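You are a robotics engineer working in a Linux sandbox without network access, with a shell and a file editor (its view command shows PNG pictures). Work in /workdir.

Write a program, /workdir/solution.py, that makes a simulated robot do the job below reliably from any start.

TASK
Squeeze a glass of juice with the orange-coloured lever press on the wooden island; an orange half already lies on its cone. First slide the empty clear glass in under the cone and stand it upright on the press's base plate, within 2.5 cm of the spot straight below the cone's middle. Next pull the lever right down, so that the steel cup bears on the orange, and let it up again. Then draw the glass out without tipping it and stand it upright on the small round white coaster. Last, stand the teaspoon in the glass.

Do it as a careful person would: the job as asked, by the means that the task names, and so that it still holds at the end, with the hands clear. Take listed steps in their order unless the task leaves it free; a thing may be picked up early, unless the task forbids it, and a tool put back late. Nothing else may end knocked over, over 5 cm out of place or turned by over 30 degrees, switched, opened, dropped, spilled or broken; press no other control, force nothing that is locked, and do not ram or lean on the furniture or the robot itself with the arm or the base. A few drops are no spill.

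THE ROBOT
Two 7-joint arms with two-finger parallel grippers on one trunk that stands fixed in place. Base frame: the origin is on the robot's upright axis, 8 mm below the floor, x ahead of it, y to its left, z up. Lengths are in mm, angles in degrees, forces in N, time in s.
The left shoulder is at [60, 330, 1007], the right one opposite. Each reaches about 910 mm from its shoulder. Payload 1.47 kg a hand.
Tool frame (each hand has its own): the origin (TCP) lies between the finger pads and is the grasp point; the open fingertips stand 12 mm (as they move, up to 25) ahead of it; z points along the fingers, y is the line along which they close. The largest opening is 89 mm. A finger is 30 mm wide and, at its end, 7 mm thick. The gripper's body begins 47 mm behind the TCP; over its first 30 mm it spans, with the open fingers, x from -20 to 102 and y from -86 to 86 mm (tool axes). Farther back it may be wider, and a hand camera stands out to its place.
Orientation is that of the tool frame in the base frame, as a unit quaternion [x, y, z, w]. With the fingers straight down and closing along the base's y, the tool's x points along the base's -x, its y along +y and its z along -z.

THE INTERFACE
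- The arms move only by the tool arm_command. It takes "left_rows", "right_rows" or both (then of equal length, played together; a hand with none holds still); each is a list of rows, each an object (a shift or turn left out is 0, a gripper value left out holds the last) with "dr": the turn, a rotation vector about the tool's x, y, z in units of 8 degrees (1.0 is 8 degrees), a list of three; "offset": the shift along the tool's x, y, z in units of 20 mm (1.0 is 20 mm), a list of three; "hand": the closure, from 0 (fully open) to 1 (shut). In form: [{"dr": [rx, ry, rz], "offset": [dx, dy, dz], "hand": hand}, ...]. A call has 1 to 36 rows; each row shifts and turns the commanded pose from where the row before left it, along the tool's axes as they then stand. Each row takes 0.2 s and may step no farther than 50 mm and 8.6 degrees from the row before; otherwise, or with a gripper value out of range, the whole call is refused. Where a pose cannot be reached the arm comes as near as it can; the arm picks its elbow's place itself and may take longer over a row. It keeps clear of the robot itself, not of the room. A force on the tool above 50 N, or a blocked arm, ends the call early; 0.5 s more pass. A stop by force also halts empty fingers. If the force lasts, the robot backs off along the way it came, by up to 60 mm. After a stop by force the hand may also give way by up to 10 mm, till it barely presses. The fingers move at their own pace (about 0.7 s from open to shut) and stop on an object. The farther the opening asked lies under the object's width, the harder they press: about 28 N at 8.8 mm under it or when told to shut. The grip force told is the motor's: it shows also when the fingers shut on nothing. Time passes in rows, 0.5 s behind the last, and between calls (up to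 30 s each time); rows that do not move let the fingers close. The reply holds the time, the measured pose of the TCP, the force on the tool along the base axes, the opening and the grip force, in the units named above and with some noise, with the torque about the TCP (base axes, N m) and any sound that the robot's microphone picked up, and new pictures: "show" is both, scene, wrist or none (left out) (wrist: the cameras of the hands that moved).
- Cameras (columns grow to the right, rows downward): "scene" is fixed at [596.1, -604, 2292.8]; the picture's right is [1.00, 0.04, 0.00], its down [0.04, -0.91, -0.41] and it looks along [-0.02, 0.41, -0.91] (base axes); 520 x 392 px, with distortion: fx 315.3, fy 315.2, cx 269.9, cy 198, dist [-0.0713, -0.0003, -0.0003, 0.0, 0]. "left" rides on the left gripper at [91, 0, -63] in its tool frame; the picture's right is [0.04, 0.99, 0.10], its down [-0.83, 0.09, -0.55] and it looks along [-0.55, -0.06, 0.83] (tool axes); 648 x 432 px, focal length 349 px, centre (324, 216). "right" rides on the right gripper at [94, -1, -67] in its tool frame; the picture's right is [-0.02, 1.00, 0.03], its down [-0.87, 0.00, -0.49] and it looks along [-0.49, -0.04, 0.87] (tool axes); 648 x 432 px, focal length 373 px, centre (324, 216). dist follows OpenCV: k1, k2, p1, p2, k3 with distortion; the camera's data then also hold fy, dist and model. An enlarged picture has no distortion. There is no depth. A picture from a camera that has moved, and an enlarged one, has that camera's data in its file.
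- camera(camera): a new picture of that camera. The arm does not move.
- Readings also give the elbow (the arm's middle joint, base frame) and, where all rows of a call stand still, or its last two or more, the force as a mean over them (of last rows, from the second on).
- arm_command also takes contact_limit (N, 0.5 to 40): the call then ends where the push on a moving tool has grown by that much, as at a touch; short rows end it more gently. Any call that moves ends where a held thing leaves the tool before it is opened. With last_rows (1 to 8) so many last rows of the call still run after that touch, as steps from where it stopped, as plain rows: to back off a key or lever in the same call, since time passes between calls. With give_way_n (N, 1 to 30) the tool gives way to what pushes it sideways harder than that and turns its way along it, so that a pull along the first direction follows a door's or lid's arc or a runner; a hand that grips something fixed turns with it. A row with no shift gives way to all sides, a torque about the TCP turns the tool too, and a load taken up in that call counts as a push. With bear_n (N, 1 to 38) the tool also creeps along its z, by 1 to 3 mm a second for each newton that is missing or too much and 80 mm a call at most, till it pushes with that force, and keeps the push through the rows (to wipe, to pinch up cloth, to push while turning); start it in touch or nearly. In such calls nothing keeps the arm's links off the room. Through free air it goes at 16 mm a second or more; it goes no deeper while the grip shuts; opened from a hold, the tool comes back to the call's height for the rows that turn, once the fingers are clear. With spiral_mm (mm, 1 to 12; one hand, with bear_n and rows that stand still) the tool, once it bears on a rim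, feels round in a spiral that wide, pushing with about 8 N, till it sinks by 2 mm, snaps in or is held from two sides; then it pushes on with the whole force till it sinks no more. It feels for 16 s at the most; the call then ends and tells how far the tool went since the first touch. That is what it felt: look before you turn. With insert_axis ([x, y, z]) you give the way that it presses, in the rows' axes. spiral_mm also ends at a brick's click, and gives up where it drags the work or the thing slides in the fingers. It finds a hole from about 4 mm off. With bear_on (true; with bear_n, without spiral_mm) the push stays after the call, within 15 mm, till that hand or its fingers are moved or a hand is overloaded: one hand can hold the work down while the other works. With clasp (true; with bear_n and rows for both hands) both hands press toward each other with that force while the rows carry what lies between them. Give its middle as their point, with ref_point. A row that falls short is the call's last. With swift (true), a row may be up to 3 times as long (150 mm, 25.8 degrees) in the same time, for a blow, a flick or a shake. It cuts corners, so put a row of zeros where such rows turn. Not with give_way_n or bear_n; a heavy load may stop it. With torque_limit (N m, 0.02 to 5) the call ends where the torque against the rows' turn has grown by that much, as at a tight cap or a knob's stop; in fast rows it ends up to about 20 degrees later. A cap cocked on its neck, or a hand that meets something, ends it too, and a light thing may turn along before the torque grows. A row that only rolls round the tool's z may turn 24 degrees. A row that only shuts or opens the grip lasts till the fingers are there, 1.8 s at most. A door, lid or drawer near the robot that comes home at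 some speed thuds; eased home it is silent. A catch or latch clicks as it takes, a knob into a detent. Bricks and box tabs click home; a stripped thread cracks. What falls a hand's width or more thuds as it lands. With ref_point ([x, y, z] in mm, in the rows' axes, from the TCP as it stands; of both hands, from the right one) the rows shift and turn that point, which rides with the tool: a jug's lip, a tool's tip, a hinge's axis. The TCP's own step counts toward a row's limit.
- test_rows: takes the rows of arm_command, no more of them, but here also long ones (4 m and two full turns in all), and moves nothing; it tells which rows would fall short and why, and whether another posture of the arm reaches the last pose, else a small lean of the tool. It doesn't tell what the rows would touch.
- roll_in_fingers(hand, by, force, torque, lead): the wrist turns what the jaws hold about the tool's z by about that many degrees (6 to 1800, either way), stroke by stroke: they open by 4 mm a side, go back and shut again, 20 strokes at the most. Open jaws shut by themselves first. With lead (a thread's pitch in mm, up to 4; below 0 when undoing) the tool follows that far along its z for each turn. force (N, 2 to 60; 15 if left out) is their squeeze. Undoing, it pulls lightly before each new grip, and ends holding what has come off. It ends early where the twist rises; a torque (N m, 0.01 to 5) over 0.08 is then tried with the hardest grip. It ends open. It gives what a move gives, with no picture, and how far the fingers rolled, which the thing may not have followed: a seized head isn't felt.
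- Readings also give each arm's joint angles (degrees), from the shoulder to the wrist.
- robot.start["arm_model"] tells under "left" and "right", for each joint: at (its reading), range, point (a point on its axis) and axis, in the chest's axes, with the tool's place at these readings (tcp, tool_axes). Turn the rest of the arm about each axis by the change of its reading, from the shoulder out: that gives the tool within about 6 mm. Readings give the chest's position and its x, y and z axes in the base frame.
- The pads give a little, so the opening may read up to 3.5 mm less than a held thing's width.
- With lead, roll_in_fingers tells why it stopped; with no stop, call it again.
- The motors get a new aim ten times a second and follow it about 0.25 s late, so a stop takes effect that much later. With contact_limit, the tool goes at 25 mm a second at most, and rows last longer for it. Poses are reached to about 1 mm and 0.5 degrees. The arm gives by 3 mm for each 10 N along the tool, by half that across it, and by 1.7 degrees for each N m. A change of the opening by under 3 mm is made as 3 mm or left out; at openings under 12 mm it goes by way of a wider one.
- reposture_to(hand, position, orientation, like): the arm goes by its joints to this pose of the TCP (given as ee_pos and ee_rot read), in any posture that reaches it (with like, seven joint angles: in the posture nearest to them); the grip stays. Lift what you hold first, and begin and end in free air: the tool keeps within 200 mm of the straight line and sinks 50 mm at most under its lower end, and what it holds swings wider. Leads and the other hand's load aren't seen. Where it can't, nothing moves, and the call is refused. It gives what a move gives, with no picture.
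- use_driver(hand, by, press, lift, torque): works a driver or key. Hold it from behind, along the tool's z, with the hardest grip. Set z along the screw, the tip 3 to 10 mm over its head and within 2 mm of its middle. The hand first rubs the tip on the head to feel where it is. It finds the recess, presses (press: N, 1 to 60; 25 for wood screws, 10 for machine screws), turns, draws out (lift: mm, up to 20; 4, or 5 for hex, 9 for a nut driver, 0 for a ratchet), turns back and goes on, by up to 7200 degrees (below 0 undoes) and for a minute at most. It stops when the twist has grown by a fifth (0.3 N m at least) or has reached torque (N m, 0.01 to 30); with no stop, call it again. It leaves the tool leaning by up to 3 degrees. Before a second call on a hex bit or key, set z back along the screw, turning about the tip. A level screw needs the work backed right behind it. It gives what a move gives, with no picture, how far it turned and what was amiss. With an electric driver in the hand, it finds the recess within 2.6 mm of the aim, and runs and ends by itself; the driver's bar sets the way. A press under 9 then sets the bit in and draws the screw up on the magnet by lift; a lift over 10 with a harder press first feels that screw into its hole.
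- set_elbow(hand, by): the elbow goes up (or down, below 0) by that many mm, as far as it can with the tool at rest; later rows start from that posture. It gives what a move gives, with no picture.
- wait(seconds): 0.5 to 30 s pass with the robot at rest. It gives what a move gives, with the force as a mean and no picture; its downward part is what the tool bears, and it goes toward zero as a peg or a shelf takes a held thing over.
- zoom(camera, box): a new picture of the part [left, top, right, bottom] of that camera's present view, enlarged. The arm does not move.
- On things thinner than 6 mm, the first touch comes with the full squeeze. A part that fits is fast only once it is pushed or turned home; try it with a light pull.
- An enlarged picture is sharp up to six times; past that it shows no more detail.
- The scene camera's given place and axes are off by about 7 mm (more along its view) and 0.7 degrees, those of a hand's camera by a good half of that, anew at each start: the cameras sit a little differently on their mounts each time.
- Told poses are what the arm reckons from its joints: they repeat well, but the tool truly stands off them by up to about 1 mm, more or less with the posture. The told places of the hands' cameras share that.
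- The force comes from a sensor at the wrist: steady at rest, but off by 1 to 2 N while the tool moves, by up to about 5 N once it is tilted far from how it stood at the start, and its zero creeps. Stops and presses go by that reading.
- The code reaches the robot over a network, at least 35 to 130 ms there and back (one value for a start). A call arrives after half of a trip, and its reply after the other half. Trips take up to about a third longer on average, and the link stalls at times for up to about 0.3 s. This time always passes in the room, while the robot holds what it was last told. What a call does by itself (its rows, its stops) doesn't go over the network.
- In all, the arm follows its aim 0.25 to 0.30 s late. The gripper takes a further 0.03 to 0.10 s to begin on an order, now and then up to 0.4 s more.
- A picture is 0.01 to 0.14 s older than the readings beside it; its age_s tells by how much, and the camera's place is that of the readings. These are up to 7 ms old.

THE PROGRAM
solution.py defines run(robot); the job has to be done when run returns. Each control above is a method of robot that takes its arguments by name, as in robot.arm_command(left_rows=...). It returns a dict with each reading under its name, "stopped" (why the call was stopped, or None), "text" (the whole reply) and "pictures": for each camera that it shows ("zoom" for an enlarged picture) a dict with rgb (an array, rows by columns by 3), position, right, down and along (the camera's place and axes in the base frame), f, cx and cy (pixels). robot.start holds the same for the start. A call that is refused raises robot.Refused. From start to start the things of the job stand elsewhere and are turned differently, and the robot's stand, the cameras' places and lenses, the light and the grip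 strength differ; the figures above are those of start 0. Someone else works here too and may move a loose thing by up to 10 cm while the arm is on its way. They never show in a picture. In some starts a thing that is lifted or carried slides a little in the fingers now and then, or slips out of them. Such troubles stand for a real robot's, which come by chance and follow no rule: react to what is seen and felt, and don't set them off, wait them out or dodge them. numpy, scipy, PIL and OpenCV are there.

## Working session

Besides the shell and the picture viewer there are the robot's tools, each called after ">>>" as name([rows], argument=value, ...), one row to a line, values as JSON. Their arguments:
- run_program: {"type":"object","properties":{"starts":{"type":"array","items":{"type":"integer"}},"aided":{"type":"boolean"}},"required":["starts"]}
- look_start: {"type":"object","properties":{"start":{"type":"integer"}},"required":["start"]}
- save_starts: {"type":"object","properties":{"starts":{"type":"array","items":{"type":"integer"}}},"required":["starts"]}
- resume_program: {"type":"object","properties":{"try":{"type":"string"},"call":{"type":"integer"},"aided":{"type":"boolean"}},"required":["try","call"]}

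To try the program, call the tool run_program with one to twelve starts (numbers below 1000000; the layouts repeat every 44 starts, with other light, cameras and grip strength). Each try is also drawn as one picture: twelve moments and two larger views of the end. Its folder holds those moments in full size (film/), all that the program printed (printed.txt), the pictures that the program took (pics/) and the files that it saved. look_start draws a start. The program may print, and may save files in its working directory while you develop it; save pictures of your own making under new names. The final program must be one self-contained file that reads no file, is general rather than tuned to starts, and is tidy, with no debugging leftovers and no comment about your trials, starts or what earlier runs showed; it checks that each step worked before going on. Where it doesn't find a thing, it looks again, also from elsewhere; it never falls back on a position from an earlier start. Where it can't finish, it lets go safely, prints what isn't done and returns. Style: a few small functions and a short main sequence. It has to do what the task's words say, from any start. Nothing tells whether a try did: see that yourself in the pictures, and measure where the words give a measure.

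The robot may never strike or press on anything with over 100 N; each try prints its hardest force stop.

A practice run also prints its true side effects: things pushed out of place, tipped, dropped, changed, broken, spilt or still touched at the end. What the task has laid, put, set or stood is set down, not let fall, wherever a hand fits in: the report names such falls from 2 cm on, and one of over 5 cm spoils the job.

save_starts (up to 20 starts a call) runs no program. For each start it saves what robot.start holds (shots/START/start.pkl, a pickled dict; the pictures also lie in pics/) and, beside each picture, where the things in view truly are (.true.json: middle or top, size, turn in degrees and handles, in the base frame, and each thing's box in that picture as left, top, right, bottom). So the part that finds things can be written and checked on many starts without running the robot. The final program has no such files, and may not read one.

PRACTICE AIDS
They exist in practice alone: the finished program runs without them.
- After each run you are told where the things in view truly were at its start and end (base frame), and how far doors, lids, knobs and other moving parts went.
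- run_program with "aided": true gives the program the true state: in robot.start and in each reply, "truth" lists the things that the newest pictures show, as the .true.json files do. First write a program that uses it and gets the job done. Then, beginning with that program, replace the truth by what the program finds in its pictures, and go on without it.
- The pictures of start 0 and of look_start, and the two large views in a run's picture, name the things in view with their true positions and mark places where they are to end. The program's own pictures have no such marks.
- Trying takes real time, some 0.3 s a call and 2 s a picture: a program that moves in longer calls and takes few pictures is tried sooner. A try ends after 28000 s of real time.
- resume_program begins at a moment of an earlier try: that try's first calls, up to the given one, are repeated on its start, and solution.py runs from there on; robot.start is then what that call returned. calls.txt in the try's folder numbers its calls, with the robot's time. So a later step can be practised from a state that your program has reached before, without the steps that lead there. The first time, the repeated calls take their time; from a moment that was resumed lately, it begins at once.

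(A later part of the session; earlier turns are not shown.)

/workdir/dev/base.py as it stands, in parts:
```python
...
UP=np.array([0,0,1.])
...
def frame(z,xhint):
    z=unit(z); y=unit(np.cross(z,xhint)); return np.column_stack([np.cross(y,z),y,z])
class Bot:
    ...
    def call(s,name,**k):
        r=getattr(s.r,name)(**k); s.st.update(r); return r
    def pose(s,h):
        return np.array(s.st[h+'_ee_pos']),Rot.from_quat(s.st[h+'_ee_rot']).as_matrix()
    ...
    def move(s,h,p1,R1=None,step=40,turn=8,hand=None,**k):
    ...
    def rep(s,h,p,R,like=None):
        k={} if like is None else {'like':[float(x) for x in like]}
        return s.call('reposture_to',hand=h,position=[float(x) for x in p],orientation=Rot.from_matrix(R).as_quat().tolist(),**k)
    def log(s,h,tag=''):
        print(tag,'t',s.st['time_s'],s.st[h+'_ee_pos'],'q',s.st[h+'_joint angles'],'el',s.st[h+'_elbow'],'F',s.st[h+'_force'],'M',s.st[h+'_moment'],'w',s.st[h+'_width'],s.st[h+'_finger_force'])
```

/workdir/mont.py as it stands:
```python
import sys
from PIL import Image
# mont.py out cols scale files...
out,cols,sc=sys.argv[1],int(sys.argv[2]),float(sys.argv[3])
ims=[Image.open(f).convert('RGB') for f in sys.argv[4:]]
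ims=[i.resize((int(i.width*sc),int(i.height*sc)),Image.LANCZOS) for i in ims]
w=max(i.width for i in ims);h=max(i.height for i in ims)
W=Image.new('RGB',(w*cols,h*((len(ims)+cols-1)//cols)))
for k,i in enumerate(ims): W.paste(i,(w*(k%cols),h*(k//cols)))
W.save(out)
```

```bash
cd /workdir && cat > dev/kin.py <<'E'
import numpy as np
SIGN={'left':np.array([-1,1,-1,1,-1,1,-1.]),'right':np.ones(7)}
SH={'left':np.array([60,330,1007.]),'right':np.array([60,-330,1007.])}
LIM=np.radians([[-175.0, 175.0], [-116.0, 118.0], [-175.0, 175.0], [-3.0, 181.0], [-175.0, 175.0], [-95.0, 178.0], [-175.0, 175.0]])
E_=np.array([52.5,0,293.]);W_=np.array([-77.5,0,342.5]);T_=np.array([-76,0,246.7]);FL=np.diag([-1.,-1,1])
def rz(a):
    a=np.asarray(a,float);c,s=np.cos(a),np.sin(a);R=np.zeros(a.shape+(3,3))
    R[...,0,0]=c;R[...,1,1]=c;R[...,0,1]=-s;R[...,1,0]=s;R[...,2,2]=1;return R
def ry(a):
    a=np.asarray(a,float);c,s=np.cos(a),np.sin(a);R=np.zeros(a.shape+(3,3))
    R[...,0,0]=c;R[...,2,2]=c;R[...,0,2]=s;R[...,2,0]=-s;R[...,1,1]=1;return R
def frames(q):
    Rs=[rz(q[...,0])]
    for i in range(1,7): Rs.append(Rs[-1]@(ry if i%2 else rz)(q[...,i]))
    return Rs
def fk(h,q):
    Rs=frames(q); e=SH[h]+Rs[2]@E_; w=e+Rs[3]@W_; t=w+Rs[5]@T_
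    return t,Rs[6]@FL,e,w,Rs
def ik(h,p,R,n=72):
    q7=np.linspace(LIM[6,0],LIM[6,1],n)
    R6=R@FL@rz(-q7); W=p-SH[h]-R6@T_
    le,lw=np.linalg.norm(E_),np.linalg.norm(W_)
    out=[]
    with np.errstate(invalid='ignore'):
        q4=np.arctan2(E_[0],E_[2])-np.arctan2(W_[0],W_[2])+np.arccos(((W**2).sum(-1)-le*le-lw*lw)/(2*le*lw))
        v4=ry(-q4)@E_+W_; v6=np.einsum('nji,nj->ni',R6,W)
        for s in (1,-1):
            q6=-np.arctan2(v6[:,0],v6[:,2])+s*np.arccos(v4[:,2]/np.hypot(v6[:,0],v6[:,2]))
            v5=np.einsum('nij,nj->ni',ry(q6),v6)
            q5=np.arctan2(v4[:,1],v4[:,0])-np.arctan2(v5[:,1],v5[:,0])
            R3=R6@ry(-q6)@rz(-q5)@ry(-q4)
            for t in (1,-1):
                out.append(np.stack([np.arctan2(t*R3[:,1,2],t*R3[:,0,2]),t*np.arccos(R3[:,2,2]),np.arctan2(t*R3[:,2,1],-t*R3[:,2,0]),q4,q5,q6,q7],-1))
    q=np.concatenate(out); mid=LIM.mean(1); q=(q-mid+np.pi)%(2*np.pi)-np.pi+mid
    return q[((q>=LIM[:,0])&(q<=LIM[:,1])).all(1)]
def toq(h,deg): return np.radians(deg)*SIGN[h]
def todeg(h,q): return np.degrees(q)*SIGN[h]
E
cat > /tmp/t.py <<'E'
import sys;sys.path.insert(0,'dev')
from kin import *
from base import *
np.set_printoptions(precision=0,suppress=True,linewidth=150)
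t,R,e,w,_=fk('left',toq('left',[23.7, -50.2, -52.0, 174.1, 101.4, 39.9, -156.1]));print(t,e,w)
for h,p,R in (('right',[400,-150,1450],frame([0,.866,.5],UP)),('left',[650,420,1560],frame([1,0,0],UP)),('right',[618,92,980],frame([.6,.8,0],UP)),('right',[665,-199,960],frame([1,0,0],UP))):
  Q=ik(h,np.array(p),R,24);print(h)
  for q in Q:
    t,R_,e,w,_=fk(h,q)
    if abs(q[2])<1.6:print(todeg(h,q),e,w,t)
E
python3 /tmp/t.py
```

```text
[416. 288. 989.] [-111.  450. 1219.] [ 200.  411. 1060.]
right
[ 163.  -93.   -4.   98.  104.  -55. -175.] [ 344. -412. 1045.] [ 393. -402. 1392.] [ 400. -150. 1450.]
[ 39. -33. -31. 122. 105.  80. -99.] [ -16. -427. 1278.] [ 325. -370. 1337.] [ 400. -150. 1450.]
[-44. -31.  26. 125. 133. 113. -84.] [  -2. -237. 1283.] [ 324. -359. 1319.] [ 400. -150. 1450.]
[-74. -44.  43. 127. 154. 126. -68.] [  45. -152. 1245.] [ 329. -350. 1303.] [ 400. -150. 1450.]
[-88. -56.  49. 128. 175. 130. -53.] [  93. -106. 1200.] [ 339. -341. 1287.] [ 400. -150. 1450.]
[-100.  -68.   51.  128. -165.  129.  -38.] [ 144.  -82. 1148.] [ 353. -334. 1275.] [ 400. -150. 1450.]
[-112.  -82.   50.  126. -145.  121.  -23.] [ 203.  -80. 1083.] [ 371. -329. 1266.] [ 400. -150. 1450.]
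[-131. -101.   40.  123. -122.  103.   -8.] [ 279. -129.  992.] [ 390. -326. 1261.] [ 400. -150. 1450.]
[ 114.  -59.  -66.   96. -118.  -45.   84.] [ 202. -528. 1178.] [ 476. -359. 1319.] [ 400. -150. 1450.]
[ 121.  -68.  -57.   93. -140.  -37.   99.] [ 233. -532. 1142.] [ 475. -370. 1337.] [ 400. -150. 1450.]
[ 126.  -74.  -50.   91. -160.  -34.  114.] [ 251. -527. 1121.] [ 469. -379. 1354.] [ 400. -150. 1450.]
[135. -82. -35.  91. 163. -33. 145.] [ 281. -511. 1092.] [ 444. -395. 1380.] [ 400. -150. 1450.]
[140. -85. -27.  93. 144. -36. 160.] [ 297. -497. 1077.] [ 426. -399. 1388.] [ 400. -150. 1450.]
[149. -90. -17.  96. 123. -43. 175.] [ 319. -467. 1059.] [ 407. -402. 1392.] [ 400. -150. 1450.]
[-167.  -88.   21.   98.   76.  -83. -175.] [ 348. -281. 1065.] [ 393. -402. 1392.] [ 400. -150. 1450.]
[ 89. -63. -44. 122.  75.  37. -99.] [  92. -575. 1173.] [ 325. -370. 1337.] [ 400. -150. 1450.]
[106. -79. -40. 125.  47.  19. -84.] [ 172. -589. 1102.] [ 324. -359. 1319.] [ 400. -150. 1450.]
[113. -85. -40. 127.  26.  13. -68.] [ 205. -582. 1070.] [ 329. -350. 1303.] [ 400. -150. 1450.]
[118. -90. -41. 128.   5.  12. -53.] [ 228. -572. 1048.] [ 339. -341. 1287.] [ 400. -150. 1450.]
[123. -94. -41. 128. -15.  12. -38.] [ 249. -559. 1027.] [ 353. -334. 1275.] [ 400. -150. 1450.]
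[129. -98. -41. 126. -35.  15. -23.] [ 271. -540. 1004.] [ 371. -329. 1266.] [ 400. -150. 1450.]
[ 139. -106.  -35.  123.  -58.   24.   -8.] [ 301. -500.  970.] [ 390. -326. 1261.] [ 400. -150. 1450.]
left
[ 126.  -59.  -39.   66. -113.   63.   23.] [ 221.  497. 1193.] [ 403.  449. 1490.] [ 650.  420. 1560.]
[ 154.  -71.  -10.   69. -151.   84.    8.] [ 299.  437. 1150.] [ 403.  430. 1485.] [ 650.  420. 1560.]
[-165.  -66.   25.   70.  157.   86.  -23.] [ 307.  288. 1168.] [ 403.  391. 1490.] [ 650.  420. 1560.]
[-142.  -51.   46.   67.  124.   70.  -38.] [ 246.  234. 1218.] [ 403.  373. 1500.] [ 650.  420. 1560.]
[-91.   1.  83.  70.  23.  22. -23.] [ 112.  344. 1300.] [ 403.  391. 1490.] [ 650.  420. 1560.]
[103. -36. -68.  66. -67.  35.  23.] [ 142.  470. 1256.] [ 403.  449. 1490.] [ 650.  420. 1560.]
[ 91. -20. -80.  69. -29.  23.   8.] [ 114.  418. 1286.] [ 403.  430. 1485.] [ 650.  420. 1560.]
[ 85. -10. -85.  71.  -3.  20.  -8.] [ 108.  381. 1296.] [ 403.  410. 1485.] [ 650.  420. 1560.]
[-111.  -13.   86.   67.   56.   31.  -38.] [ 131.  293. 1294.] [ 403.  373. 1500.] [ 650.  420. 1560.]
right
[  -1.   30.   36.  111.  149.   44. -175.] [ 244. -303. 1240.] [ 465. -101. 1056.] [618.  92. 980.]
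[  36.   25.   -5.  113.  152.   52. -160.] [ 200. -234. 1252.] [ 449.  -90. 1051.] [618.  92. 980.]
[  72.   32.  -44.  115.  157.   59. -145.] [ 154. -163. 1235.] [ 435.  -79. 1042.] [618.  92. 980.]
[  89.   47.  -65.  116.  164.   65. -129.] [ 112. -100. 1189.] [ 423.  -70. 1028.] [618.  92. 980.]
[  96.   65.  -76.  117.  171.   69. -114.] [  81.  -55. 1120.] [ 414.  -64. 1011.] [618.  92. 980.]
[ 100.  101.  -91.  117. -172.   69.  -84.] [ 60. -38. 950.] [410. -60. 972.] [618.  92. 980.]
[-32.  90.  88. 101. 171.  16.  99.] [ 336. -442. 1007.] [ 530. -150.  992.] [618.  92. 980.]
[-32.  82.  84. 102. 164.  18. 114.] [ 334. -440. 1045.] [ 525. -147. 1011.] [618.  92. 980.]
[-31.  73.  80. 104. 157.  21. 129.] [ 329. -431. 1086.] [ 517. -141. 1028.] [618.  92. 980.]
[-29.  62.  75. 106. 152.  25. 145.] [ 317. -415. 1131.] [ 505. -132. 1042.] [618.  92. 980.]
[-25.  50.  67. 108. 149.  31. 160.] [ 298. -386. 1177.] [ 491. -121. 1051.] [618.  92. 980.]
[-15.  38.  52. 110. 148.  38. 175.] [ 268. -341. 1219.] [ 475. -109. 1056.] [618.  92. 980.]
[ -80. -101.   89.  117. -172.   69.  -84.] [ 60. -38. 950.] [410. -60. 972.] [618.  92. 980.]
[ 148. -112.  -84.  102. -165.   17.   53.] [ 320. -429.  901.] [ 519. -142.  935.] [618.  92. 980.]
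[ 148. -105.  -87.  101. -173.   16.   68.] [ 328. -437.  936.] [ 527. -148.  952.] [618.  92. 980.]
[-25.  91.  85. 117.  -8. -40. -84.] [ 348. -405.  999.] [410. -60. 972.] [618.  92. 980.]
[-23.  83.  78. 116. -15. -41. -68.] [ 349. -398. 1033.] [413. -63. 952.] [618.  92. 980.]
[-21.  75.  70. 115. -22. -43. -53.] [ 346. -385. 1068.] [421. -69. 935.] [618.  92. 980.]
[-16.  66.  60. 113. -27. -47. -38.] [ 340. -363. 1102.] [433. -77. 920.] [618.  92. 980.]
[ -8.  58.  48. 111. -31. -52. -23.] [ 329. -331. 1135.] [446. -88. 910.] [618.  92. 980.]
[  3.  50.  31. 109. -32. -57.  -8.] [ 312. -288. 1160.] [462. -99. 905.] [618.  92. 980.]
[ 20.  46.   9. 107. -30. -63.   8.] [ 289. -238. 1173.] [ 478. -111.  905.] [618.  92. 980.]
[ 39.  47. -16. 105. -27. -69.  23.] [ 264. -185. 1168.] [ 494. -123.  910.] [618.  92. 980.]
[ 54.  54. -38. 103. -21. -74.  38.] [ 239. -137. 1146.] [ 507. -133.  920.] [618.  92. 980.]
[ 65.  64. -56. 102. -15. -78.  53.] [ 217.  -99. 1110.] [ 519. -142.  935.] [618.  92. 980.]
[ 71.  76. -71. 101.  -7. -80.  68.] [ 201.  -74. 1062.] [ 527. -148.  952.] [618.  92. 980.]
[ 74.  89. -84. 101.   1. -80.  84.] [ 192.  -63. 1008.] [ 530. -151.  972.] [618.  92. 980.]
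[ 158. -114.  -73.  116.   16.  -41. -129.] [ 333. -386.  904.] [ 423.  -70. 1028.] [618.  92. 980.]
[ 156. -106.  -81.  117.    9.  -40. -114.] [ 341. -398.  935.] [ 414.  -64. 1011.] [618.  92. 980.]
[155. -98. -88. 117.   1. -39. -99.] [ 345. -405.  967.] [410. -60. 992.] [618.  92. 980.]
[-106. -102.   83.  101.    9.  -80.   99.] [191. -68. 953.] [ 530. -150.  992.] [618.  92. 980.]
[-109. -115.   70.  102.   16.  -77.  114.] [197. -88. 901.] [ 525. -147. 1011.] [618.  92. 980.]
right
[  70.   24.  -53.  131. -156.   51. -175.] [ 150. -204. 1261.] [ 418. -192. 1036.] [ 665. -199.  960.]
[  85.   39.  -69.  129. -156.   45. -160.] [ 126. -136. 1223.] [ 418. -173. 1031.] [ 665. -199.  960.]
[  91.   54.  -76.  128. -157.   39. -145.] [ 108.  -86. 1171.] [ 418. -155. 1022.] [ 665. -199.  960.]
[  94.   67.  -80.  126. -160.   34. -129.] [  95.  -54. 1113.] [ 418. -140. 1008.] [ 665. -199.  960.]
[  95.   79.  -83.  125. -164.   31. -114.] [  86.  -38. 1056.] [ 418. -130.  991.] [ 665. -199.  960.]
[  96.   90.  -85.  124. -169.   28.  -99.] [  80.  -33. 1001.] [ 418. -124.  972.] [ 665. -199.  960.]
[  97.  101.  -86.  123. -175.   27.  -84.] [ 78. -38. 949.] [ 418. -123.  952.] [ 665. -199.  960.]
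[-66. 103.  85. 135. 169.  69.  84.] [ 225. -567.  934.] [ 418. -275.  952.] [ 665. -199.  960.]
[ -56.   49.   75.  135. -172.   70.  129.] [ 231. -494. 1187.] [ 418. -258. 1008.] [ 665. -199.  960.]
[ -47.   32.   65.  134. -166.   67.  145.] [ 215. -424. 1243.] [ 418. -243. 1022.] [ 665. -199.  960.]
[ -19.   18.   37.  133. -161.   62.  160.] [ 192. -341. 1274.] [ 418. -225. 1031.] [ 665. -199.  960.]
[  46.   16.  -28.  132. -158.   56.  175.] [ 166. -256. 1275.] [ 418. -206. 1036.] [ 665. -199.  960.]
[-37. 105.  91. 124. -11. -86. -99.] [ 318. -458.  934.] [ 418. -124.  972.] [ 665. -199.  960.]
[-36.  91.  82. 123.  -5. -88. -84.] [ 328. -460.  996.] [ 418. -123.  952.] [ 665. -199.  960.]
[-33.  77.  72. 123.   1. -88. -68.] [ 330. -445. 1056.] [ 418. -128.  932.] [ 665. -199.  960.]
[-27.  65.  61. 123.   7. -87. -53.] [ 326. -415. 1110.] [ 418. -138.  915.] [ 665. -199.  960.]
[-18.  53.  47. 124.  12. -85. -38.] [ 315. -372. 1154.] [ 418. -152.  900.] [ 665. -199.  960.]
[ -3.  44.  29. 125.  17. -82. -23.] [ 299. -318. 1185.] [ 418. -170.  890.] [ 665. -199.  960.]
[ 17.  40.   4. 126.  21. -78.  -8.] [ 277. -259. 1198.] [ 418. -189.  885.] [ 665. -199.  960.]
[ 39.  42. -21. 128.  24. -73.   8.] [ 251. -199. 1194.] [ 418. -209.  885.] [ 665. -199.  960.]
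[ 56.  49. -41. 129.  24. -68.  23.] [ 225. -145. 1171.] [ 418. -228.  890.] [ 665. -199.  960.]
[ 68.  59. -56. 131.  23. -63.  38.] [ 201. -101. 1135.] [ 418. -246.  900.] [ 665. -199.  960.]
[ 75.  69. -66. 132.  21. -59.  53.] [ 180.  -71. 1090.] [ 418. -260.  915.] [ 665. -199.  960.]
[ 79.  81. -75. 134.  16. -56.  68.] [ 164.  -53. 1041.] [ 418. -270.  932.] [ 665. -199.  960.]
[ 82.  91. -81. 135.  11. -53.  84.] [153. -48. 991.] [ 418. -275.  952.] [ 665. -199.  960.]
[ 83. 102. -88. 135.   5. -52.  99.] [147. -53. 943.] [ 418. -274.  972.] [ 665. -199.  960.]
[ 143. -105.  -89.  124.  -11.  -86.  -99.] [ 318. -458.  934.] [ 418. -124.  972.] [ 665. -199.  960.]
[ -97. -113.   86.  135.   -2.  -52.  114.] [146. -67. 898.] [ 418. -268.  991.] [ 665. -199.  960.]
```

```bash
cd /workdir && cat > dev/e2.py <<'E'
def near(b,h,p,R,cond=None):
    Q=ik(h,np.array(p,float),R,140); q0=toq(h,b.st[h+'_joint angles'])
    t,_,e,w,_=fk(h,Q)
    ok=(e[:,2]>1100)&(np.abs(Q[:,6])<2.9)
    if cond: ok&=cond(Q,e,w)
    Q=Q[ok]
    q=Q[np.argmin(((Q-q0)**2).sum(1))]
    print('like',todeg(h,q).round(1))
    try:
        r=b.rep(h,p,R,todeg(h,q)); b.log(h,str(r['stopped']))
    except b.r.Refused as e: print(e)
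def run(robot):
    b=Bot(robot)
    near(b,'left',[520,330,1480],frame([1,0,0],UP),lambda Q,e,w:w[:,2]>1540)
    b.move('right',[400,-330,1400])
    near(b,'right',[400,-200,1450],frame([0,.866,.5],UP))
    b.call('zoom',camera='right',box=[190,130,460,310])
    b.call('arm_command',left_rows=[{'hand':0.35}]); b.log('left')
    b.call('zoom',camera='right',box=[280,140,460,260])
    p,RL=b.pose('left')
    q=toq('left',b.st['left_joint angles']); q[6]-=np.sign(q[6])*np.pi/2
    t,R,*_=fk('left',q); b.rep('left',t,R,todeg('left',q)); b.log('left')
    b.call('zoom',camera='right',box=[280,160,460,280])
    b.call('arm_command',left_rows=[{'hand':0.88}]); b.log('left')
    b.call('zoom',camera='right',box=[280,160,460,280])
    b.call('camera',camera='scene')
    b.call('zoom',camera='scene',box=[100,0,280,135])
    b.move('right',[400,-350,1450])
    a=np.array([0.8,-0.6,0]);f=np.array([-.6,-.8,0])
    b.rep('left',[327,330,1230],Rot.from_quat([0,1,0,0]).as_matrix(),robot.start['left_joint angles'])
    R=frame(a*.866+f*.5,f)
    c=np.array([618,92,1060])-a*320
    near(b,'left',c-R@[90,0,-65],R)
    b.call('camera',camera='left')
    b.call('zoom',camera='left',box=[174,116,474,316])
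E
cat dev/base.py dev/kin.py dev/e2.py > solution.py
```

```text
(no output)
```

>>> run_program(starts=[0], aided=true)

```text
start 0: the program ran to its end; ended at 21 s after 17 calls; force stops 0; side effects: none; picture: runs/005_start0/film.png
truly, at the start (base frame, mm): juice glass middle [665.0, -199.0, 950.0], turned 23.0 degrees; citrus press cup stand top [618.0, 92.0, 926.0], turned 143.0 degrees; citrus press lever middle [696.0, 143.0, 1421.0], turned to -0.0 degrees (shut 0.0, open 85.0); coaster middle [728.0, -521.0, 910.0], turned -15.0 degrees; teaspoon middle [597.0, -607.0, 911.0], turned -90.0 degrees; juice glass top [665.0, -199.0, 916.0], turned 23.0 degrees; citrus press cup middle [622.0, 97.0, 1200.0], slid to 0.0 (shut 0.0, open 78.0); orange half middle [618.0, 92.0, 1098.0], turned 73.0 degrees; citrus press middle [630.0, 109.0, 1095.0], turned -37.0 degrees
truly, at the end (base frame, mm): juice glass middle [665.0, -199.0, 950.0], turned 23.0 degrees; citrus press cup stand top [618.0, 92.0, 926.0], turned 143.0 degrees; citrus press lever middle [696.0, 143.0, 1421.0], turned to -0.0 degrees (shut 0.0, open 85.0); coaster middle [728.0, -521.0, 910.0], turned -15.0 degrees; teaspoon middle [597.0, -607.0, 911.0], turned -90.0 degrees; juice glass top [665.0, -199.0, 916.0], turned 23.0 degrees; citrus press middle [630.0, 109.0, 1095.0], turned -37.0 degrees; orange half middle [618.0, 92.0, 1098.0], turned 73.0 degrees; citrus press cup middle [622.0, 97.0, 1200.0], slid to 0.0 (shut 0.0, open 78.0); cutlery drawer middle [624.0, 317.0, 752.0], slid to 0.0 (shut 0.0, open 360.0); lettuce leaf middle [834.0, 175.0, 926.0], turned 94.0 degrees; orange half middle [824.0, 429.0, 944.0], turned 130.0 degrees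; wooden chopping board middle [824.0, 429.0, 917.0], turned 94.0 degrees; salad dish middle [861.0, 175.0, 925.0], turned 90.0 degrees; lettuce leaf middle [889.0, 175.0, 926.0], turned 90.0 degrees; orange half middle [824.0, 509.0, 944.0], turned 170.0 degrees
truly, parts that move: citrus press lever turns from 0 (shut) to 85 (open) degrees: -0 at the start, -0 to -0 on the way, -0 at the end; citrus press cup slides from 0 (shut) to 78 (open) mm: 0 at the start, 0 to 0 on the way, 0 at the end; cutlery drawer slides from 0 (shut) to 360 (open) mm: 0 at the start, 0 to 0 on the way, 0 at the end
like [  54.7  -20.9  -23.4   77.9  124.9  -40.7 -142.3]
None t 4.2 [520.0, 329.9, 1480.5] q [58.6, -21.4, -24.9, 78.1, 121.6, -42.2, -140.3] el [45.9, 394.9, 1297.0] F [0.0, 0.3, 0.6] M [0.0, 0.11, 0.0] w 88.8 0.0
like [ 78.3 -61.3 -45.7 120.9  75.1  48.8 -94.4]
it found no way there; nothing moved
 t 7.0 [520.1, 330.0, 1480.3] q [58.6, -21.4, -24.9, 78.1, 121.6, -42.2, -140.3] el [45.9, 394.9, 1297.0] F [0.2, 0.1, 0.6] M [-0.01, 0.12, 0.05] w 58.0 0.1
 t 9.6 [520.6, 329.4, 1479.8] q [58.6, -21.5, -25.0, 78.2, 121.8, -42.0, -50.5] el [45.8, 396.0, 1296.9] F [0.2, 0.0, 0.4] M [-0.01, 0.08, 0.05] w 58.0 0.0
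 t 10.9 [520.3, 329.6, 1479.9] q [58.6, -21.6, -24.9, 78.2, 121.8, -42.0, -50.5] el [45.8, 396.0, 1296.9] F [0.1, 0.0, 0.5] M [-0.01, 0.07, 0.05] w 10.0 0.0
like [  91.8  -54.2 -107.2  126.2 -125.4  -50.8  -44.1]
None t 20.6 [470.5, 259.8, 1060.2] q [88.9, -76.5, -90.8, 121.1, -159.2, -38.4, -12.2] el [106.9, 615.8, 1075.1] F [-0.1, 0.2, 0.4] M [0.04, 0.05, 0.0] w 10.0 0.0
```

```bash
cd /workdir && ls runs/005_start0/pics/*.png | tr '\n' ' '; P=runs/005_start0/pics; python3 mont.py /tmp/a.png 2 1 $(ls $P/*.png | tail -3 | sed -n '1p;3p')
```

```text
runs/005_start0/pics/000_left.png runs/005_start0/pics/000_right.png runs/005_start0/pics/000_scene.png runs/005_start0/pics/005_zoom.png runs/005_start0/pics/007_zoom.png runs/005_start0/pics/009_zoom.png runs/005_start0/pics/012_zoom.png runs/005_start0/pics/013_scene.png runs/005_start0/pics/014_zoom.png runs/005_start0/pics/019_left.png runs/005_start0/pics/020_zoom.png 
```

View /tmp/a.png

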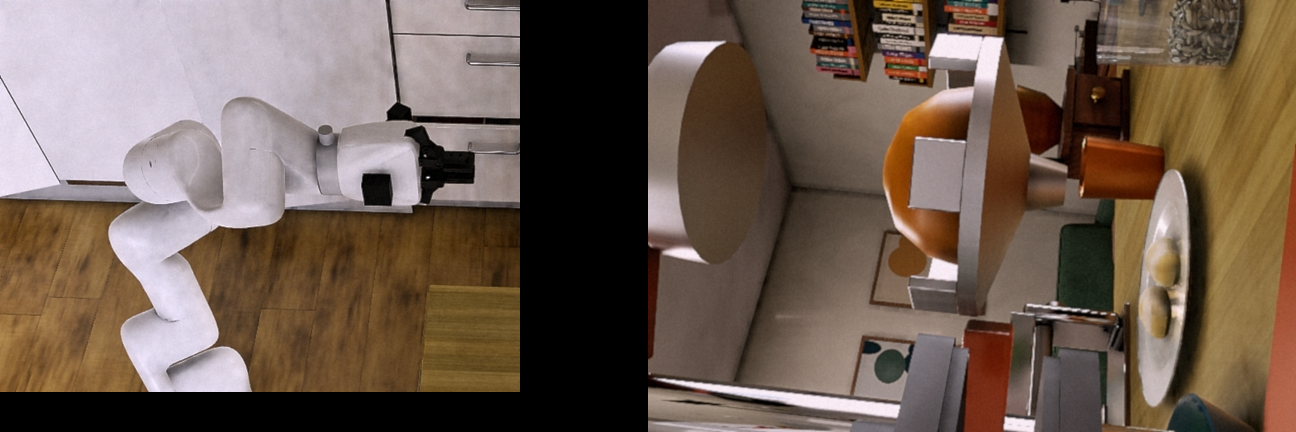

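```bash
cd /workdir && cat > dev/meas.py <<'E'
import json,numpy as np
def cam(f):
    j=json.load(open(f)); return {k:(np.array(v) if isinstance(v,list) else v) for k,v in j.items()}
def ray(c,u,v):
    return c['along']+c['right']*(u-c['cx'])/c['f']+c['down']*(v-c['cy'])/c['f']
def onplane(c,u,v,p,n):
    d=ray(c,u,v); return c['position']+d*((np.array(p)-c['position'])@n)/(d@n)
E
cat > /tmp/t.py <<'E'
import sys;sys.path.insert(0,'dev')
from meas import *
a=np.array([0.8,-0.6,0]);f=np.array([-.6,-.8,0]);o=np.array([618,92,908.])
c=cam('runs/005_start0/pics/020_zoom.json')
for n,u,v in [('tray front top',981,36),('tray front bot',1003,38),('tab top',932,34),('tray back top',957,310),('tray back bot',978,315),('spout bot f',1067,165),('spout bot b',1063,205),('spout top f',1030,155),('spout top b',1026,208),('orange top',884,175),('cup bot f',740,43),('cup bot b',703,263),('plate',1288,200)]:
    p=onplane(c,u-648,v,o,a)-o; print(n,round(p@f,1),round(p[2],1))
c=cam('runs/004_start0/pics/022_left.json')
for n,u,v,off in [('grip top b',973,17,32),('grip top f',993,20,32),('grip bot b',955,92,32),('grip bot f',976,95,32),('rod b',945,160,32),('rod f',959,162,32),('head tb',912,198,-20),('head tf',950,198,-20),('head bf',948,234,-20),('arm t',945,243,0),('arm f',1020,252,0),('cup f',1057,285,0),('cup fb',1056,298,0),('col b',916,290,0),('col f',937,290,0)]:
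    p=onplane(c,u-648,v,o+a*off,a)-o; print(n,round(p@f,1),round(p[2],1))
E
python3 /tmp/t.py
python3 - <<'E'
s=open('/workdir/dev/e2.py').read()
s=s.replace("near(b,'right',[400,-200,1450],frame([0,.866,.5],UP))","b.move('right',[450,-330,1400],frame([0,0,-1],[0,1,0])); b.log('right'); b.move('right',[450,-200,1450],frame([0,.866,.5],UP)); b.log('right')")
s=s[:s.index("    b.call('camera',camera='scene')")]
s=s.replace("[190,130,460,310]","[150,130,420,310]").replace("[280,140,460,260]","[230,140,410,260]").replace("[280,160,460,280]","[230,160,410,280]")
open('/workdir/dev/e2b.py','w').write(s)
E
cat dev/base.py dev/kin.py dev/e2b.py > solution.py
```

```text
tray front top 56.1 175.5
tray front bot 56.0 166.2
tab top 55.3 196.3
tray back top -60.8 175.5
tray back bot -62.0 166.2
spout bot f 5.3 134.5
spout bot b -11.6 134.6
spout top f 8.2 150.4
spout top b -14.3 150.0
orange top -5.8 211.8
cup bot f 45.2 278.8
cup bot b -51.3 288.6
plate -1.1 42.5
grip top b -89.5 604.5
grip top f -63.8 602.2
grip bot b -104.5 510.1
grip bot f -76.8 508.2
rod b -110.2 421.7
rod f -91.4 420.7
head tb -137.5 370.2
head tf -92.0 374.4
head bf -90.7 331.5
arm t -96.2 316.8
arm f -2.2 315.3
cup f 47.1 279.0
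cup fb 47.7 262.5
col b -128.3 252.6
col f -101.4 255.7
```

>>> run_program(starts=[0], aided=true)

```text
start 0: the program ran to its end; ended at 13 s after 11 calls; force stops 0; side effects: none; picture: runs/006_start0/film.png
truly, at the start (base frame, mm): juice glass middle [665.0, -199.0, 950.0], turned 23.0 degrees; citrus press cup stand top [618.0, 92.0, 926.0], turned 143.0 degrees; citrus press lever middle [696.0, 143.0, 1421.0], turned to -0.0 degrees (shut 0.0, open 85.0); coaster middle [728.0, -521.0, 910.0], turned -15.0 degrees; teaspoon middle [597.0, -607.0, 911.0], turned -90.0 degrees; juice glass top [665.0, -199.0, 916.0], turned 23.0 degrees; citrus press cup middle [622.0, 97.0, 1200.0], slid to 0.0 (shut 0.0, open 78.0); orange half middle [618.0, 92.0, 1098.0], turned 73.0 degrees; citrus press middle [630.0, 109.0, 1095.0], turned -37.0 degrees
truly, at the end (base frame, mm): juice glass middle [665.0, -199.0, 950.0], turned 23.0 degrees; citrus press cup stand top [618.0, 92.0, 926.0], turned 143.0 degrees; citrus press lever middle [696.0, 143.0, 1421.0], turned to -0.0 degrees (shut 0.0, open 85.0); coaster middle [728.0, -521.0, 910.0], turned -15.0 degrees; teaspoon middle [597.0, -607.0, 911.0], turned -90.0 degrees; juice glass top [665.0, -199.0, 916.0], turned 23.0 degrees; citrus press cup middle [622.0, 97.0, 1200.0], slid to 0.0 (shut 0.0, open 78.0)
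truly, parts that move: citrus press lever turns from 0 (shut) to 85 (open) degrees: -0 at the start, -0 to -0 on the way, -0 at the end; citrus press cup slides from 0 (shut) to 78 (open) mm: 0 at the start, 0 to 0 on the way, 0 at the end
like [  54.7  -20.9  -23.4   77.9  124.9  -40.7 -142.3]
None t 4.2 [520.3, 330.5, 1479.9] q [56.8, -21.4, -24.2, 78.4, 122.8, -41.2, -140.9] el [43.9, 393.9, 1297.0] F [-0.1, 0.0, 0.6] M [-0.01, 0.1, 0.02] w 88.8 0.0
 t 7.2 [390.6, -329.7, 1355.9] q [152.0, -17.7, -111.9, 22.8, -30.6, 146.5, -150.7] el [178.1, -338.1, 1280.0] F [0.2, -0.2, 0.0] M [0.03, 0.02, 0.0] w 88.8 0.0
 t 8.0 [390.5, -328.6, 1356.1] q [151.8, -17.8, -111.7, 22.7, -30.0, 146.5, -150.4] el [178.1, -338.1, 1280.0] F [0.0, 0.3, 0.0] M [-0.04, 0.01, 0.0] w 88.8 0.2
 t 9.0 [520.2, 330.0, 1480.0] q [56.8, -21.4, -24.2, 78.4, 122.8, -41.3, -140.9] el [43.9, 393.9, 1297.0] F [0.2, 0.1, 0.6] M [-0.01, 0.12, 0.03] w 58.0 0.1
 t 11.7 [520.2, 330.8, 1480.2] q [55.6, -21.1, -23.9, 77.9, 124.6, -40.8, -52.0] el [43.0, 392.0, 1297.9] F [0.2, 0.0, 0.6] M [-0.01, 0.11, 0.04] w 58.0 0.0
 t 12.9 [520.3, 331.0, 1480.0] q [55.6, -21.1, -23.9, 77.9, 124.6, -40.8, -52.0] el [43.0, 392.0, 1297.9] F [0.1, 0.0, 0.6] M [-0.02, 0.1, 0.04] w 10.0 0.0
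```

```bash
cd /workdir && python3 - <<'E'
s=open('/workdir/dev/e2b.py').read()
s=s.replace("    b.move('right',[400,-330,1400])\n","").replace("[450,-330,1400],frame([0,0,-1],[0,1,0])","[400,-330,1250],frame([0,0,-1],[0,1,0])")
s+='''
    data=[]
    def mv(h,p,R):
        q0=b.st[h+'_joint angles'];P0=b.pose(h)
        r=b.move(h,p,R); data.append((h,q0,P0,(np.array(p,float),R),b.st[h+'_joint angles'],b.pose(h)))
        print(h,b.st[h+'_joint angles'],[l for l in r['text'].split('\\n') if 'short' in l or 'stop' in l])
    def az(a,t): 
        a,t=np.radians([a,t]); return frame([np.cos(a)*np.cos(t),np.sin(a)*np.cos(t),-np.sin(t)],[np.cos(a)*np.sin(t),np.sin(a)*np.sin(t),np.cos(t)])
    for p,R in (([500,-250,1200],az(60,10)),([620,-250,1150],az(30,10)),([700,-400,1150],az(0,10)),([650,-550,1150],az(-25,10)),([650,-550,1150],az(10,10)),([550,-400,1150],az(30,50)),([450,-400,1150],az(60,90)),([550,-600,1100],az(120,90)),([400,-300,1200],az(180,90)),([500,-300,1100],az(270,90)),([600,-500,1150],az(320,40))):
        mv('right',p,R)
    b.rep('left',[327,330,1230],Rot.from_quat([0,1,0,0]).as_matrix(),robot.start['left_joint angles'])
    for p,R in (([450,450,1200],az(-120,90)),([500,450,1200],az(-50,70)),([600,500,1150],az(-20,20)),([700,550,1150],az(10,10)),([650,600,1350],az(10,0)),([550,450,1300],az(-30,0))):
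        mv('left',p,R)
    pickle.dump(data,open('follow.pkl','wb'))
'''
open('/workdir/dev/e2c.py','w').write(s)
E
cat dev/base.py dev/kin.py dev/e2c.py > solution.py
```

```text
(no output)
```

>>> run_program(starts=[0], aided=true)

```text
start 0: the program ran to its end; ended at 57 s after 28 calls; force stops 0; side effects: none; picture: runs/007_start0/film.png
truly, at the start (base frame, mm): juice glass middle [665.0, -199.0, 950.0], turned 23.0 degrees; citrus press cup stand top [618.0, 92.0, 926.0], turned 143.0 degrees; citrus press lever middle [696.0, 143.0, 1421.0], turned to -0.0 degrees (shut 0.0, open 85.0); coaster middle [728.0, -521.0, 910.0], turned -15.0 degrees; teaspoon middle [597.0, -607.0, 911.0], turned -90.0 degrees; juice glass top [665.0, -199.0, 916.0], turned 23.0 degrees; citrus press cup middle [622.0, 97.0, 1200.0], slid to 0.0 (shut 0.0, open 78.0); orange half middle [618.0, 92.0, 1098.0], turned 73.0 degrees; citrus press middle [630.0, 109.0, 1095.0], turned -37.0 degrees
truly, at the end (base frame, mm): juice glass middle [665.0, -199.0, 950.0], turned 23.0 degrees; citrus press cup stand top [618.0, 92.0, 926.0], turned 143.0 degrees; citrus press lever middle [696.0, 143.0, 1421.0], turned to -0.0 degrees (shut 0.0, open 85.0); coaster middle [728.0, -521.0, 910.0], turned -15.0 degrees; teaspoon middle [597.0, -607.0, 911.0], turned -90.0 degrees; juice glass top [665.0, -199.0, 916.0], turned 23.0 degrees; rice beaker middle [784.0, -199.0, 958.0], turned 90.0 degrees; citrus press cup middle [622.0, 97.0, 1200.0], slid to 0.0 (shut 0.0, open 78.0); spice drawer middle [590.0, -249.0, 752.0], slid to 26.7 (shut 0.0, open 360.0); orange half middle [618.0, 92.0, 1098.0], turned 73.0 degrees; citrus press middle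 [630.0, 109.0, 1095.0], turned -37.0 degrees
truly, parts that move: citrus press lever turns from 0 (shut) to 85 (open) degrees: -0 at the start, -0 to -0 on the way, -0 at the end; citrus press cup slides from 0 (shut) to 78 (open) mm: 0 at the start, 0 to 0 on the way, 0 at the end; spice drawer slides from 0 (shut) to 360 (open) mm: 26.7 at the start, 26.7 to 26.7 on the way, 26.7 at the end; utensil drawer slides from 0 (shut) to 360 (open) mm: 64.9 at the start, 64.9 to 64.9 on the way, 64.9 at the end; cutlery drawer slides from 0 (shut) to 360 (open) mm: 0 at the start, 0 to 0 on the way, 0 at the end
like [  54.7  -20.9  -23.4   77.9  124.9  -40.7 -142.3]
None t 4.2 [520.3, 330.5, 1479.9] q [56.8, -21.4, -24.2, 78.4, 122.8, -41.2, -140.9] el [43.9, 393.9, 1297.0] F [-0.1, 0.0, 0.6] M [-0.01, 0.1, 0.02] w 88.8 0.0
 t 7.2 [400.4, -330.6, 1249.8] q [42.1, -19.0, -29.3, 84.7, -9.8, 111.8, -79.5] el [39.0, -384.0, 1298.8] F [0.2, 0.0, 0.1] M [-0.01, 0.03, 0.0] w 88.8 0.1
 t 10.8 [449.6, -199.3, 1449.3] q [56.9, -29.9, -51.5, 112.3, 97.8, 82.4, -97.3] el [29.9, -450.9, 1277.2] F [0.5, 0.0, 1.3] M [-0.16, -0.01, 0.06] w 88.8 0.0
 t 12.1 [520.4, 330.5, 1480.0] q [56.9, -21.4, -24.3, 78.3, 122.9, -41.2, -141.0] el [43.9, 393.9, 1297.0] F [0.2, 0.1, 0.5] M [-0.01, 0.09, 0.04] w 58.0 0.0
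 t 14.7 [520.4, 330.9, 1479.9] q [55.9, -21.4, -23.9, 78.5, 123.5, -40.8, -51.1] el [43.0, 392.9, 1297.0] F [0.2, -0.1, 0.1] M [-0.01, 0.07, 0.06] w 58.0 0.1
 t 16.0 [520.4, 330.8, 1480.6] q [56.1, -21.3, -24.0, 78.3, 123.5, -40.8, -51.2] el [43.0, 392.9, 1297.0] F [0.2, 0.0, 0.5] M [-0.01, 0.09, 0.05] w 11.2 0.1
right [28.9, -33.9, -35.0, 134.3, 68.5, 54.7, -101.0] []
right [33.7, -15.6, -27.1, 127.2, 114.0, 22.9, -127.1] []
right [22.3, 1.8, -27.5, 107.7, 151.2, 10.8, -151.8] []
right [67.0, 47.0, -99.3, 115.9, 137.8, 22.9, -94.6] []
right [54.4, 27.2, -98.1, 117.1, 117.7, 63.6, -108.2] []
right [77.7, 42.1, -126.2, 113.3, 72.6, 89.5, -83.0] []
right [77.9, 43.1, -124.4, 98.1, 35.8, 106.4, -103.7] []
right [15.3, 32.1, -68.1, 70.1, 29.7, 96.0, -166.5] []
right [60.6, -28.4, -35.6, 98.0, -17.2, 104.9, -155.9] []
right [148.5, -89.1, -24.2, 92.9, -81.1, 155.3, -175.2] ["right hand out of reach, approached as far as the arm can: row 9 (row 9: the arm would meet the robot's body; short by 6.0 mm and 4.0 degrees)"]
right [148.5, -89.1, -24.3, 92.7, -81.3, 155.2, -175.4] ['right hand out of reach, approached as far as the arm can: row 1 (row 1: joint 7 at its end (1 is at the shoulder); short by 20.0 mm and 7.0 degrees)']
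left [82.5, -37.3, -60.2, 83.5, -34.7, 113.2, -106.9] []
left [69.2, -33.2, -64.4, 89.4, -15.9, 90.5, -47.2] []
left [62.0, -54.9, -73.0, 128.3, -17.8, 12.5, -36.7] []
left [99.8, -25.2, -110.7, 118.6, 3.1, -27.3, -26.5] []
left [69.4, -25.5, -81.6, 105.9, -4.9, -11.3, -20.0] []
left [64.9, -71.9, -58.7, 127.6, -18.0, 14.2, -37.4] []
```

```bash
cd /workdir && P=runs/007_start0/pics; ls $P/*zoom.png; find . -name follow.pkl; python3 mont.py /tmp/a.png 2 1 $P/*zoom.png
```

```text
runs/007_start0/pics/005_zoom.png
runs/007_start0/pics/007_zoom.png
runs/007_start0/pics/010_zoom.png
runs/007_start0/pics/012_zoom.png
./runs/007_start0/follow.pkl
```

View /tmp/a.png

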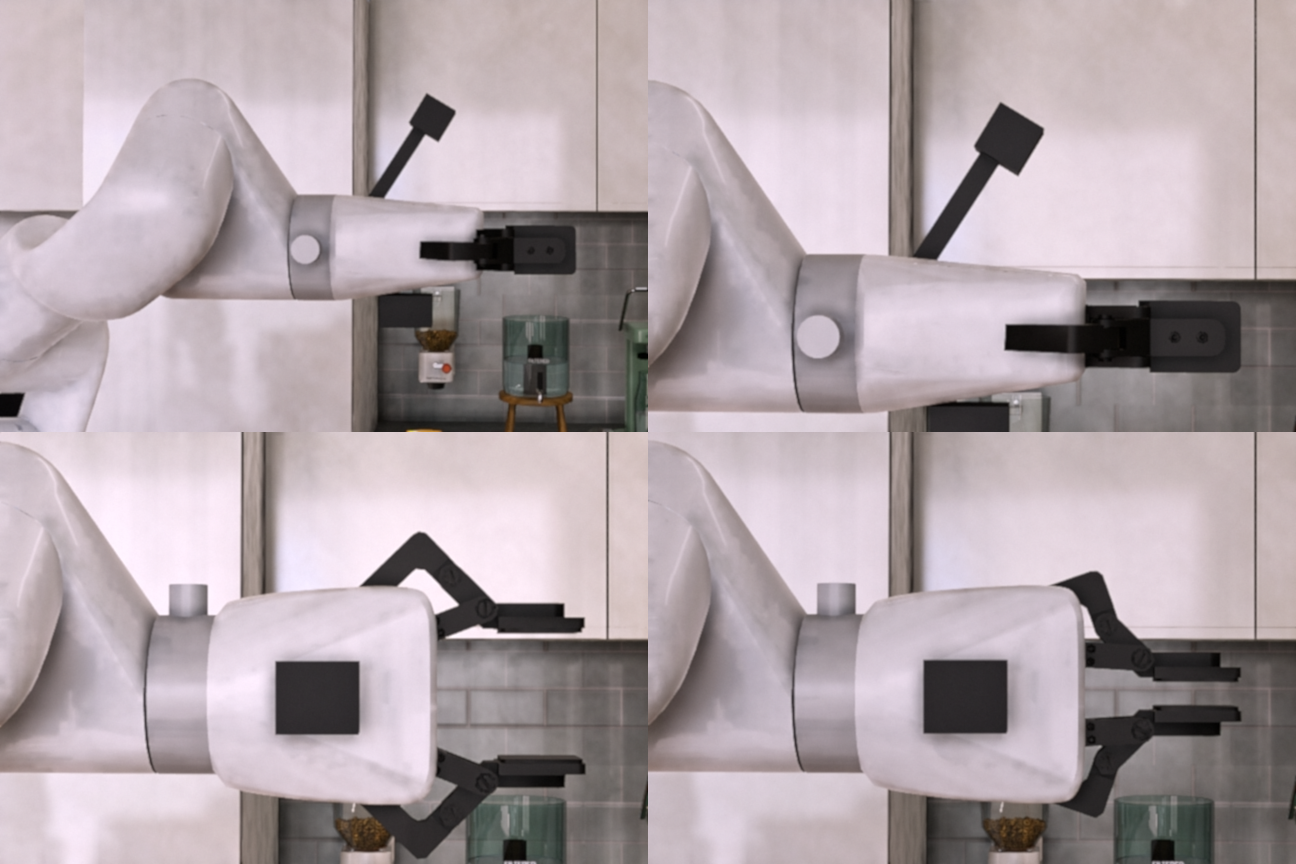

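```bash
cd /workdir && cat > /tmp/t.py <<'E'
import sys;sys.path.insert(0,'dev')
from meas import *
o=np.array([520.4,330.5,1480.]);n=np.array([0,1,0.])
def sh(f,du,dv,L):
  c=cam('runs/007_start0/pics/'+f)
  for nm,u,v,off in L:
    p=onplane(c,u-du,v-dv,o-n*off,n)-o; print(nm,'z',round(p[0],1),'x',round(p[2],1),end=' | ')
  print()
sh('007_zoom.json',648,0,[('cam top',1001,103,15),('cam front',1045,130,15),('cam bot',1020,176,15),('cam back',975,149,15),('stalk base',925,256,0),('body front top',1085,278,40),('body front bot',1083,378,40),('body back top',865,255,0),('bot',865,411,0),('tip top',1240,302,33),('tip bot',1240,372,33),('flange',805,255,0)])
sh('005_zoom.json',0,0,[('J6 top',188,79,0),('link6 back bot',165,297,0),('link5 low',85,320,40)])
sh('010_zoom.json',0,432,[('knuckle',420,532,0),('knuckle2',416,857,0),('body',400,587,0),('tip',585,631,15),('tipo',565,603,15),('fing base',497,603,15),('plug',188,585,0),('cam',277,661,100),('cam',359,733,100)])
sh('012_zoom.json',648,432,[('tip',1240,681,15),('tipo',1240,668,15),('step',1221,653,10),('knuckle',1098,571,0)])
E
python3 /tmp/t.py
cat > /tmp/f.py <<'E'
import sys;sys.path.insert(0,'dev')
from kin import *
from base import *
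np.set_printoptions(precision=0,suppress=True,linewidth=150)
D=pickle.load(open('runs/007_start0/follow.pkl','rb'))
def jac(h,q):
    t,R,e,w,Rs=fk(h,q); pts=[SH[h]]*3+[e,w,w,t]
    ax=[Rs[i][:,1 if i%2 else 2] for i in range(7)]
    return t,R,np.array([np.r_[np.cross(a,t-p)/1000,a] for a,p in zip(ax,pts)]).T
for h,q0,P0,P1,q1,Pe in D:
    q=toq(h,q0); rv=Rot.from_matrix(P0[1].T@P1[1]).as_rotvec();N=100
    for i in range(1,N+1):
        p=P0[0]+(P1[0]-P0[0])*i/N;R=P0[1]@Rot.from_rotvec(rv*i/N).as_matrix()
        for k in range(3):
            t,Rc,J=jac(h,q); e=np.r_[(p-t)/1000,Rot.from_matrix(R@Rc.T).as_rotvec()]
            q=q+J.T@np.linalg.solve(J@J.T+1e-5*np.eye(6),e)
    print(h,np.array(q1),todeg(h,q)-q1,np.linalg.norm(fk(h,q)[2]-fk(h,toq(h,q1))[2]).round(),fk(h,toq(h,q1))[2])
E
python3 /tmp/f.py
```

```text
cam top z -89.3 x 102.0 | cam front z -69.0 x 89.5 | cam bot z -80.5 x 68.3 | cam back z -101.3 x 80.8 | stalk base z -125.5 x 31.7 | body front top z -51.3 x 21.2 | body front bot z -52.1 x -22.9 | body back top z -154.0 x 32.1 | bot z -153.8 x -41.7 | tip top z 17.6 x 10.8 | tip bot z 17.6 x -20.3 | flange z -182.6 x 32.1 | 
J6 top z -261.1 x 115.4 | link6 back bot z -276.9 x -40.8 | link5 low z -318.3 x -52.9 | 
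knuckle z -58.1 x 71.4 | knuckle2 z -59.7 x -81.5 | body z -67.5 x 45.5 | tip z 17.0 x 24.8 | tipo z 7.9 x 37.6 | fing base z -23.1 x 37.5 | plug z -167.9 x 46.3 | cam z -117.0 x 11.4 | cam z -84.3 x -17.0 | 
tip z 20.2 x 1.9 | tipo z 20.2 x 7.9 | step z 12.2 x 14.7 | knuckle z -44.0 x 53.1 | 
right [  29.  -34.  -35.  134.   68.   55. -101.] [ 1.  0. -1. -0.  0.  0. -0.] 2.0 [ -37. -418. 1274.]
right [  34.  -16.  -27.  127.  114.   23. -127.] [ 0. -0. -0. -0.  0. -0. -0.] 0.0 [  45. -369. 1302.]
right [  22.    2.  -28.  108.  151.   11. -152.] [ 3.  0. -3. -0. -1. -0.  1.] 1.0 [ 121. -331. 1298.]
right [ 67.  47. -99. 116. 138.  23. -95.] [ -53.  -48.   64.   -6.   64.  -13. -107.] 228.0 [ 189. -158. 1213.]
right [  54.   27.  -98.  117.  118.   64. -108.] [-0.  0. -0. -0. -0.  0.  0.] 1.0 [ 176. -257. 1271.]
right [  78.   42. -126.  113.   73.   90.  -83.] [-1.  1.  0.  0.  1.  1. -0.] 5.0 [ 138. -170. 1245.]
right [  78.   43. -124.   98.   36.  106. -104.] [-0.  1. -0.  0.  1.  0. -1.] 3.0 [ 140. -165. 1241.]
right [  15.   32.  -68.   70.   30.   96. -166.] [ 1.  1. -2.  0.  1.  0. -0.] 3.0 [ 239. -332. 1245.]
right [  61.  -28.  -36.   98.  -17.  105. -156.] [ 2. -1. -1. -0. -1.  1.  0.] 6.0 [  37. -434. 1285.]
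right [ 148.  -89.  -24.   93.  -81.  155. -175.] [-56.  58. -43.   8.  53. -64. -67.] 295.0 [ 320. -464. 1059.]
right [ 148.  -89.  -24.   93.  -81.  155. -175.] [ -38.    0.  -22.   25.  -43.  -38. -121.] 177.0 [ 320. -464. 1059.]
left [  82.  -37.  -60.   84.  -35.  113. -107.] [ 0. -1.  1.  1. -1.  0.  1.] 5.0 [  85.  491. 1256.]
left [ 69. -33. -64.  89. -16.  90. -47.] [ 0.  1. -1. -1.  1.  0. -1.] 4.0 [  54.  479. 1265.]
left [ 62. -55. -73. 128. -18.  12. -37.] [-0.  0.  0. -0.  1.  0. -1.] 2.0 [  -4.  557. 1188.]
left [ 100.  -25. -111.  119.    3.  -27.  -26.] [-0. -0.  1.  0.  1. -1. -1.] 2.0 [ 132.  461. 1264.]
left [ 69. -26. -82. 106.  -5. -11. -20.] [ 1. -0. -0. -0. -0. -0. -0.] 2.0 [  67.  460. 1275.]
left [ 65. -72. -59. 128. -18.  14. -37.] [-0.  1.  0. -0.  1.  0.  0.] 4.0 [ -14.  594. 1124.]
```

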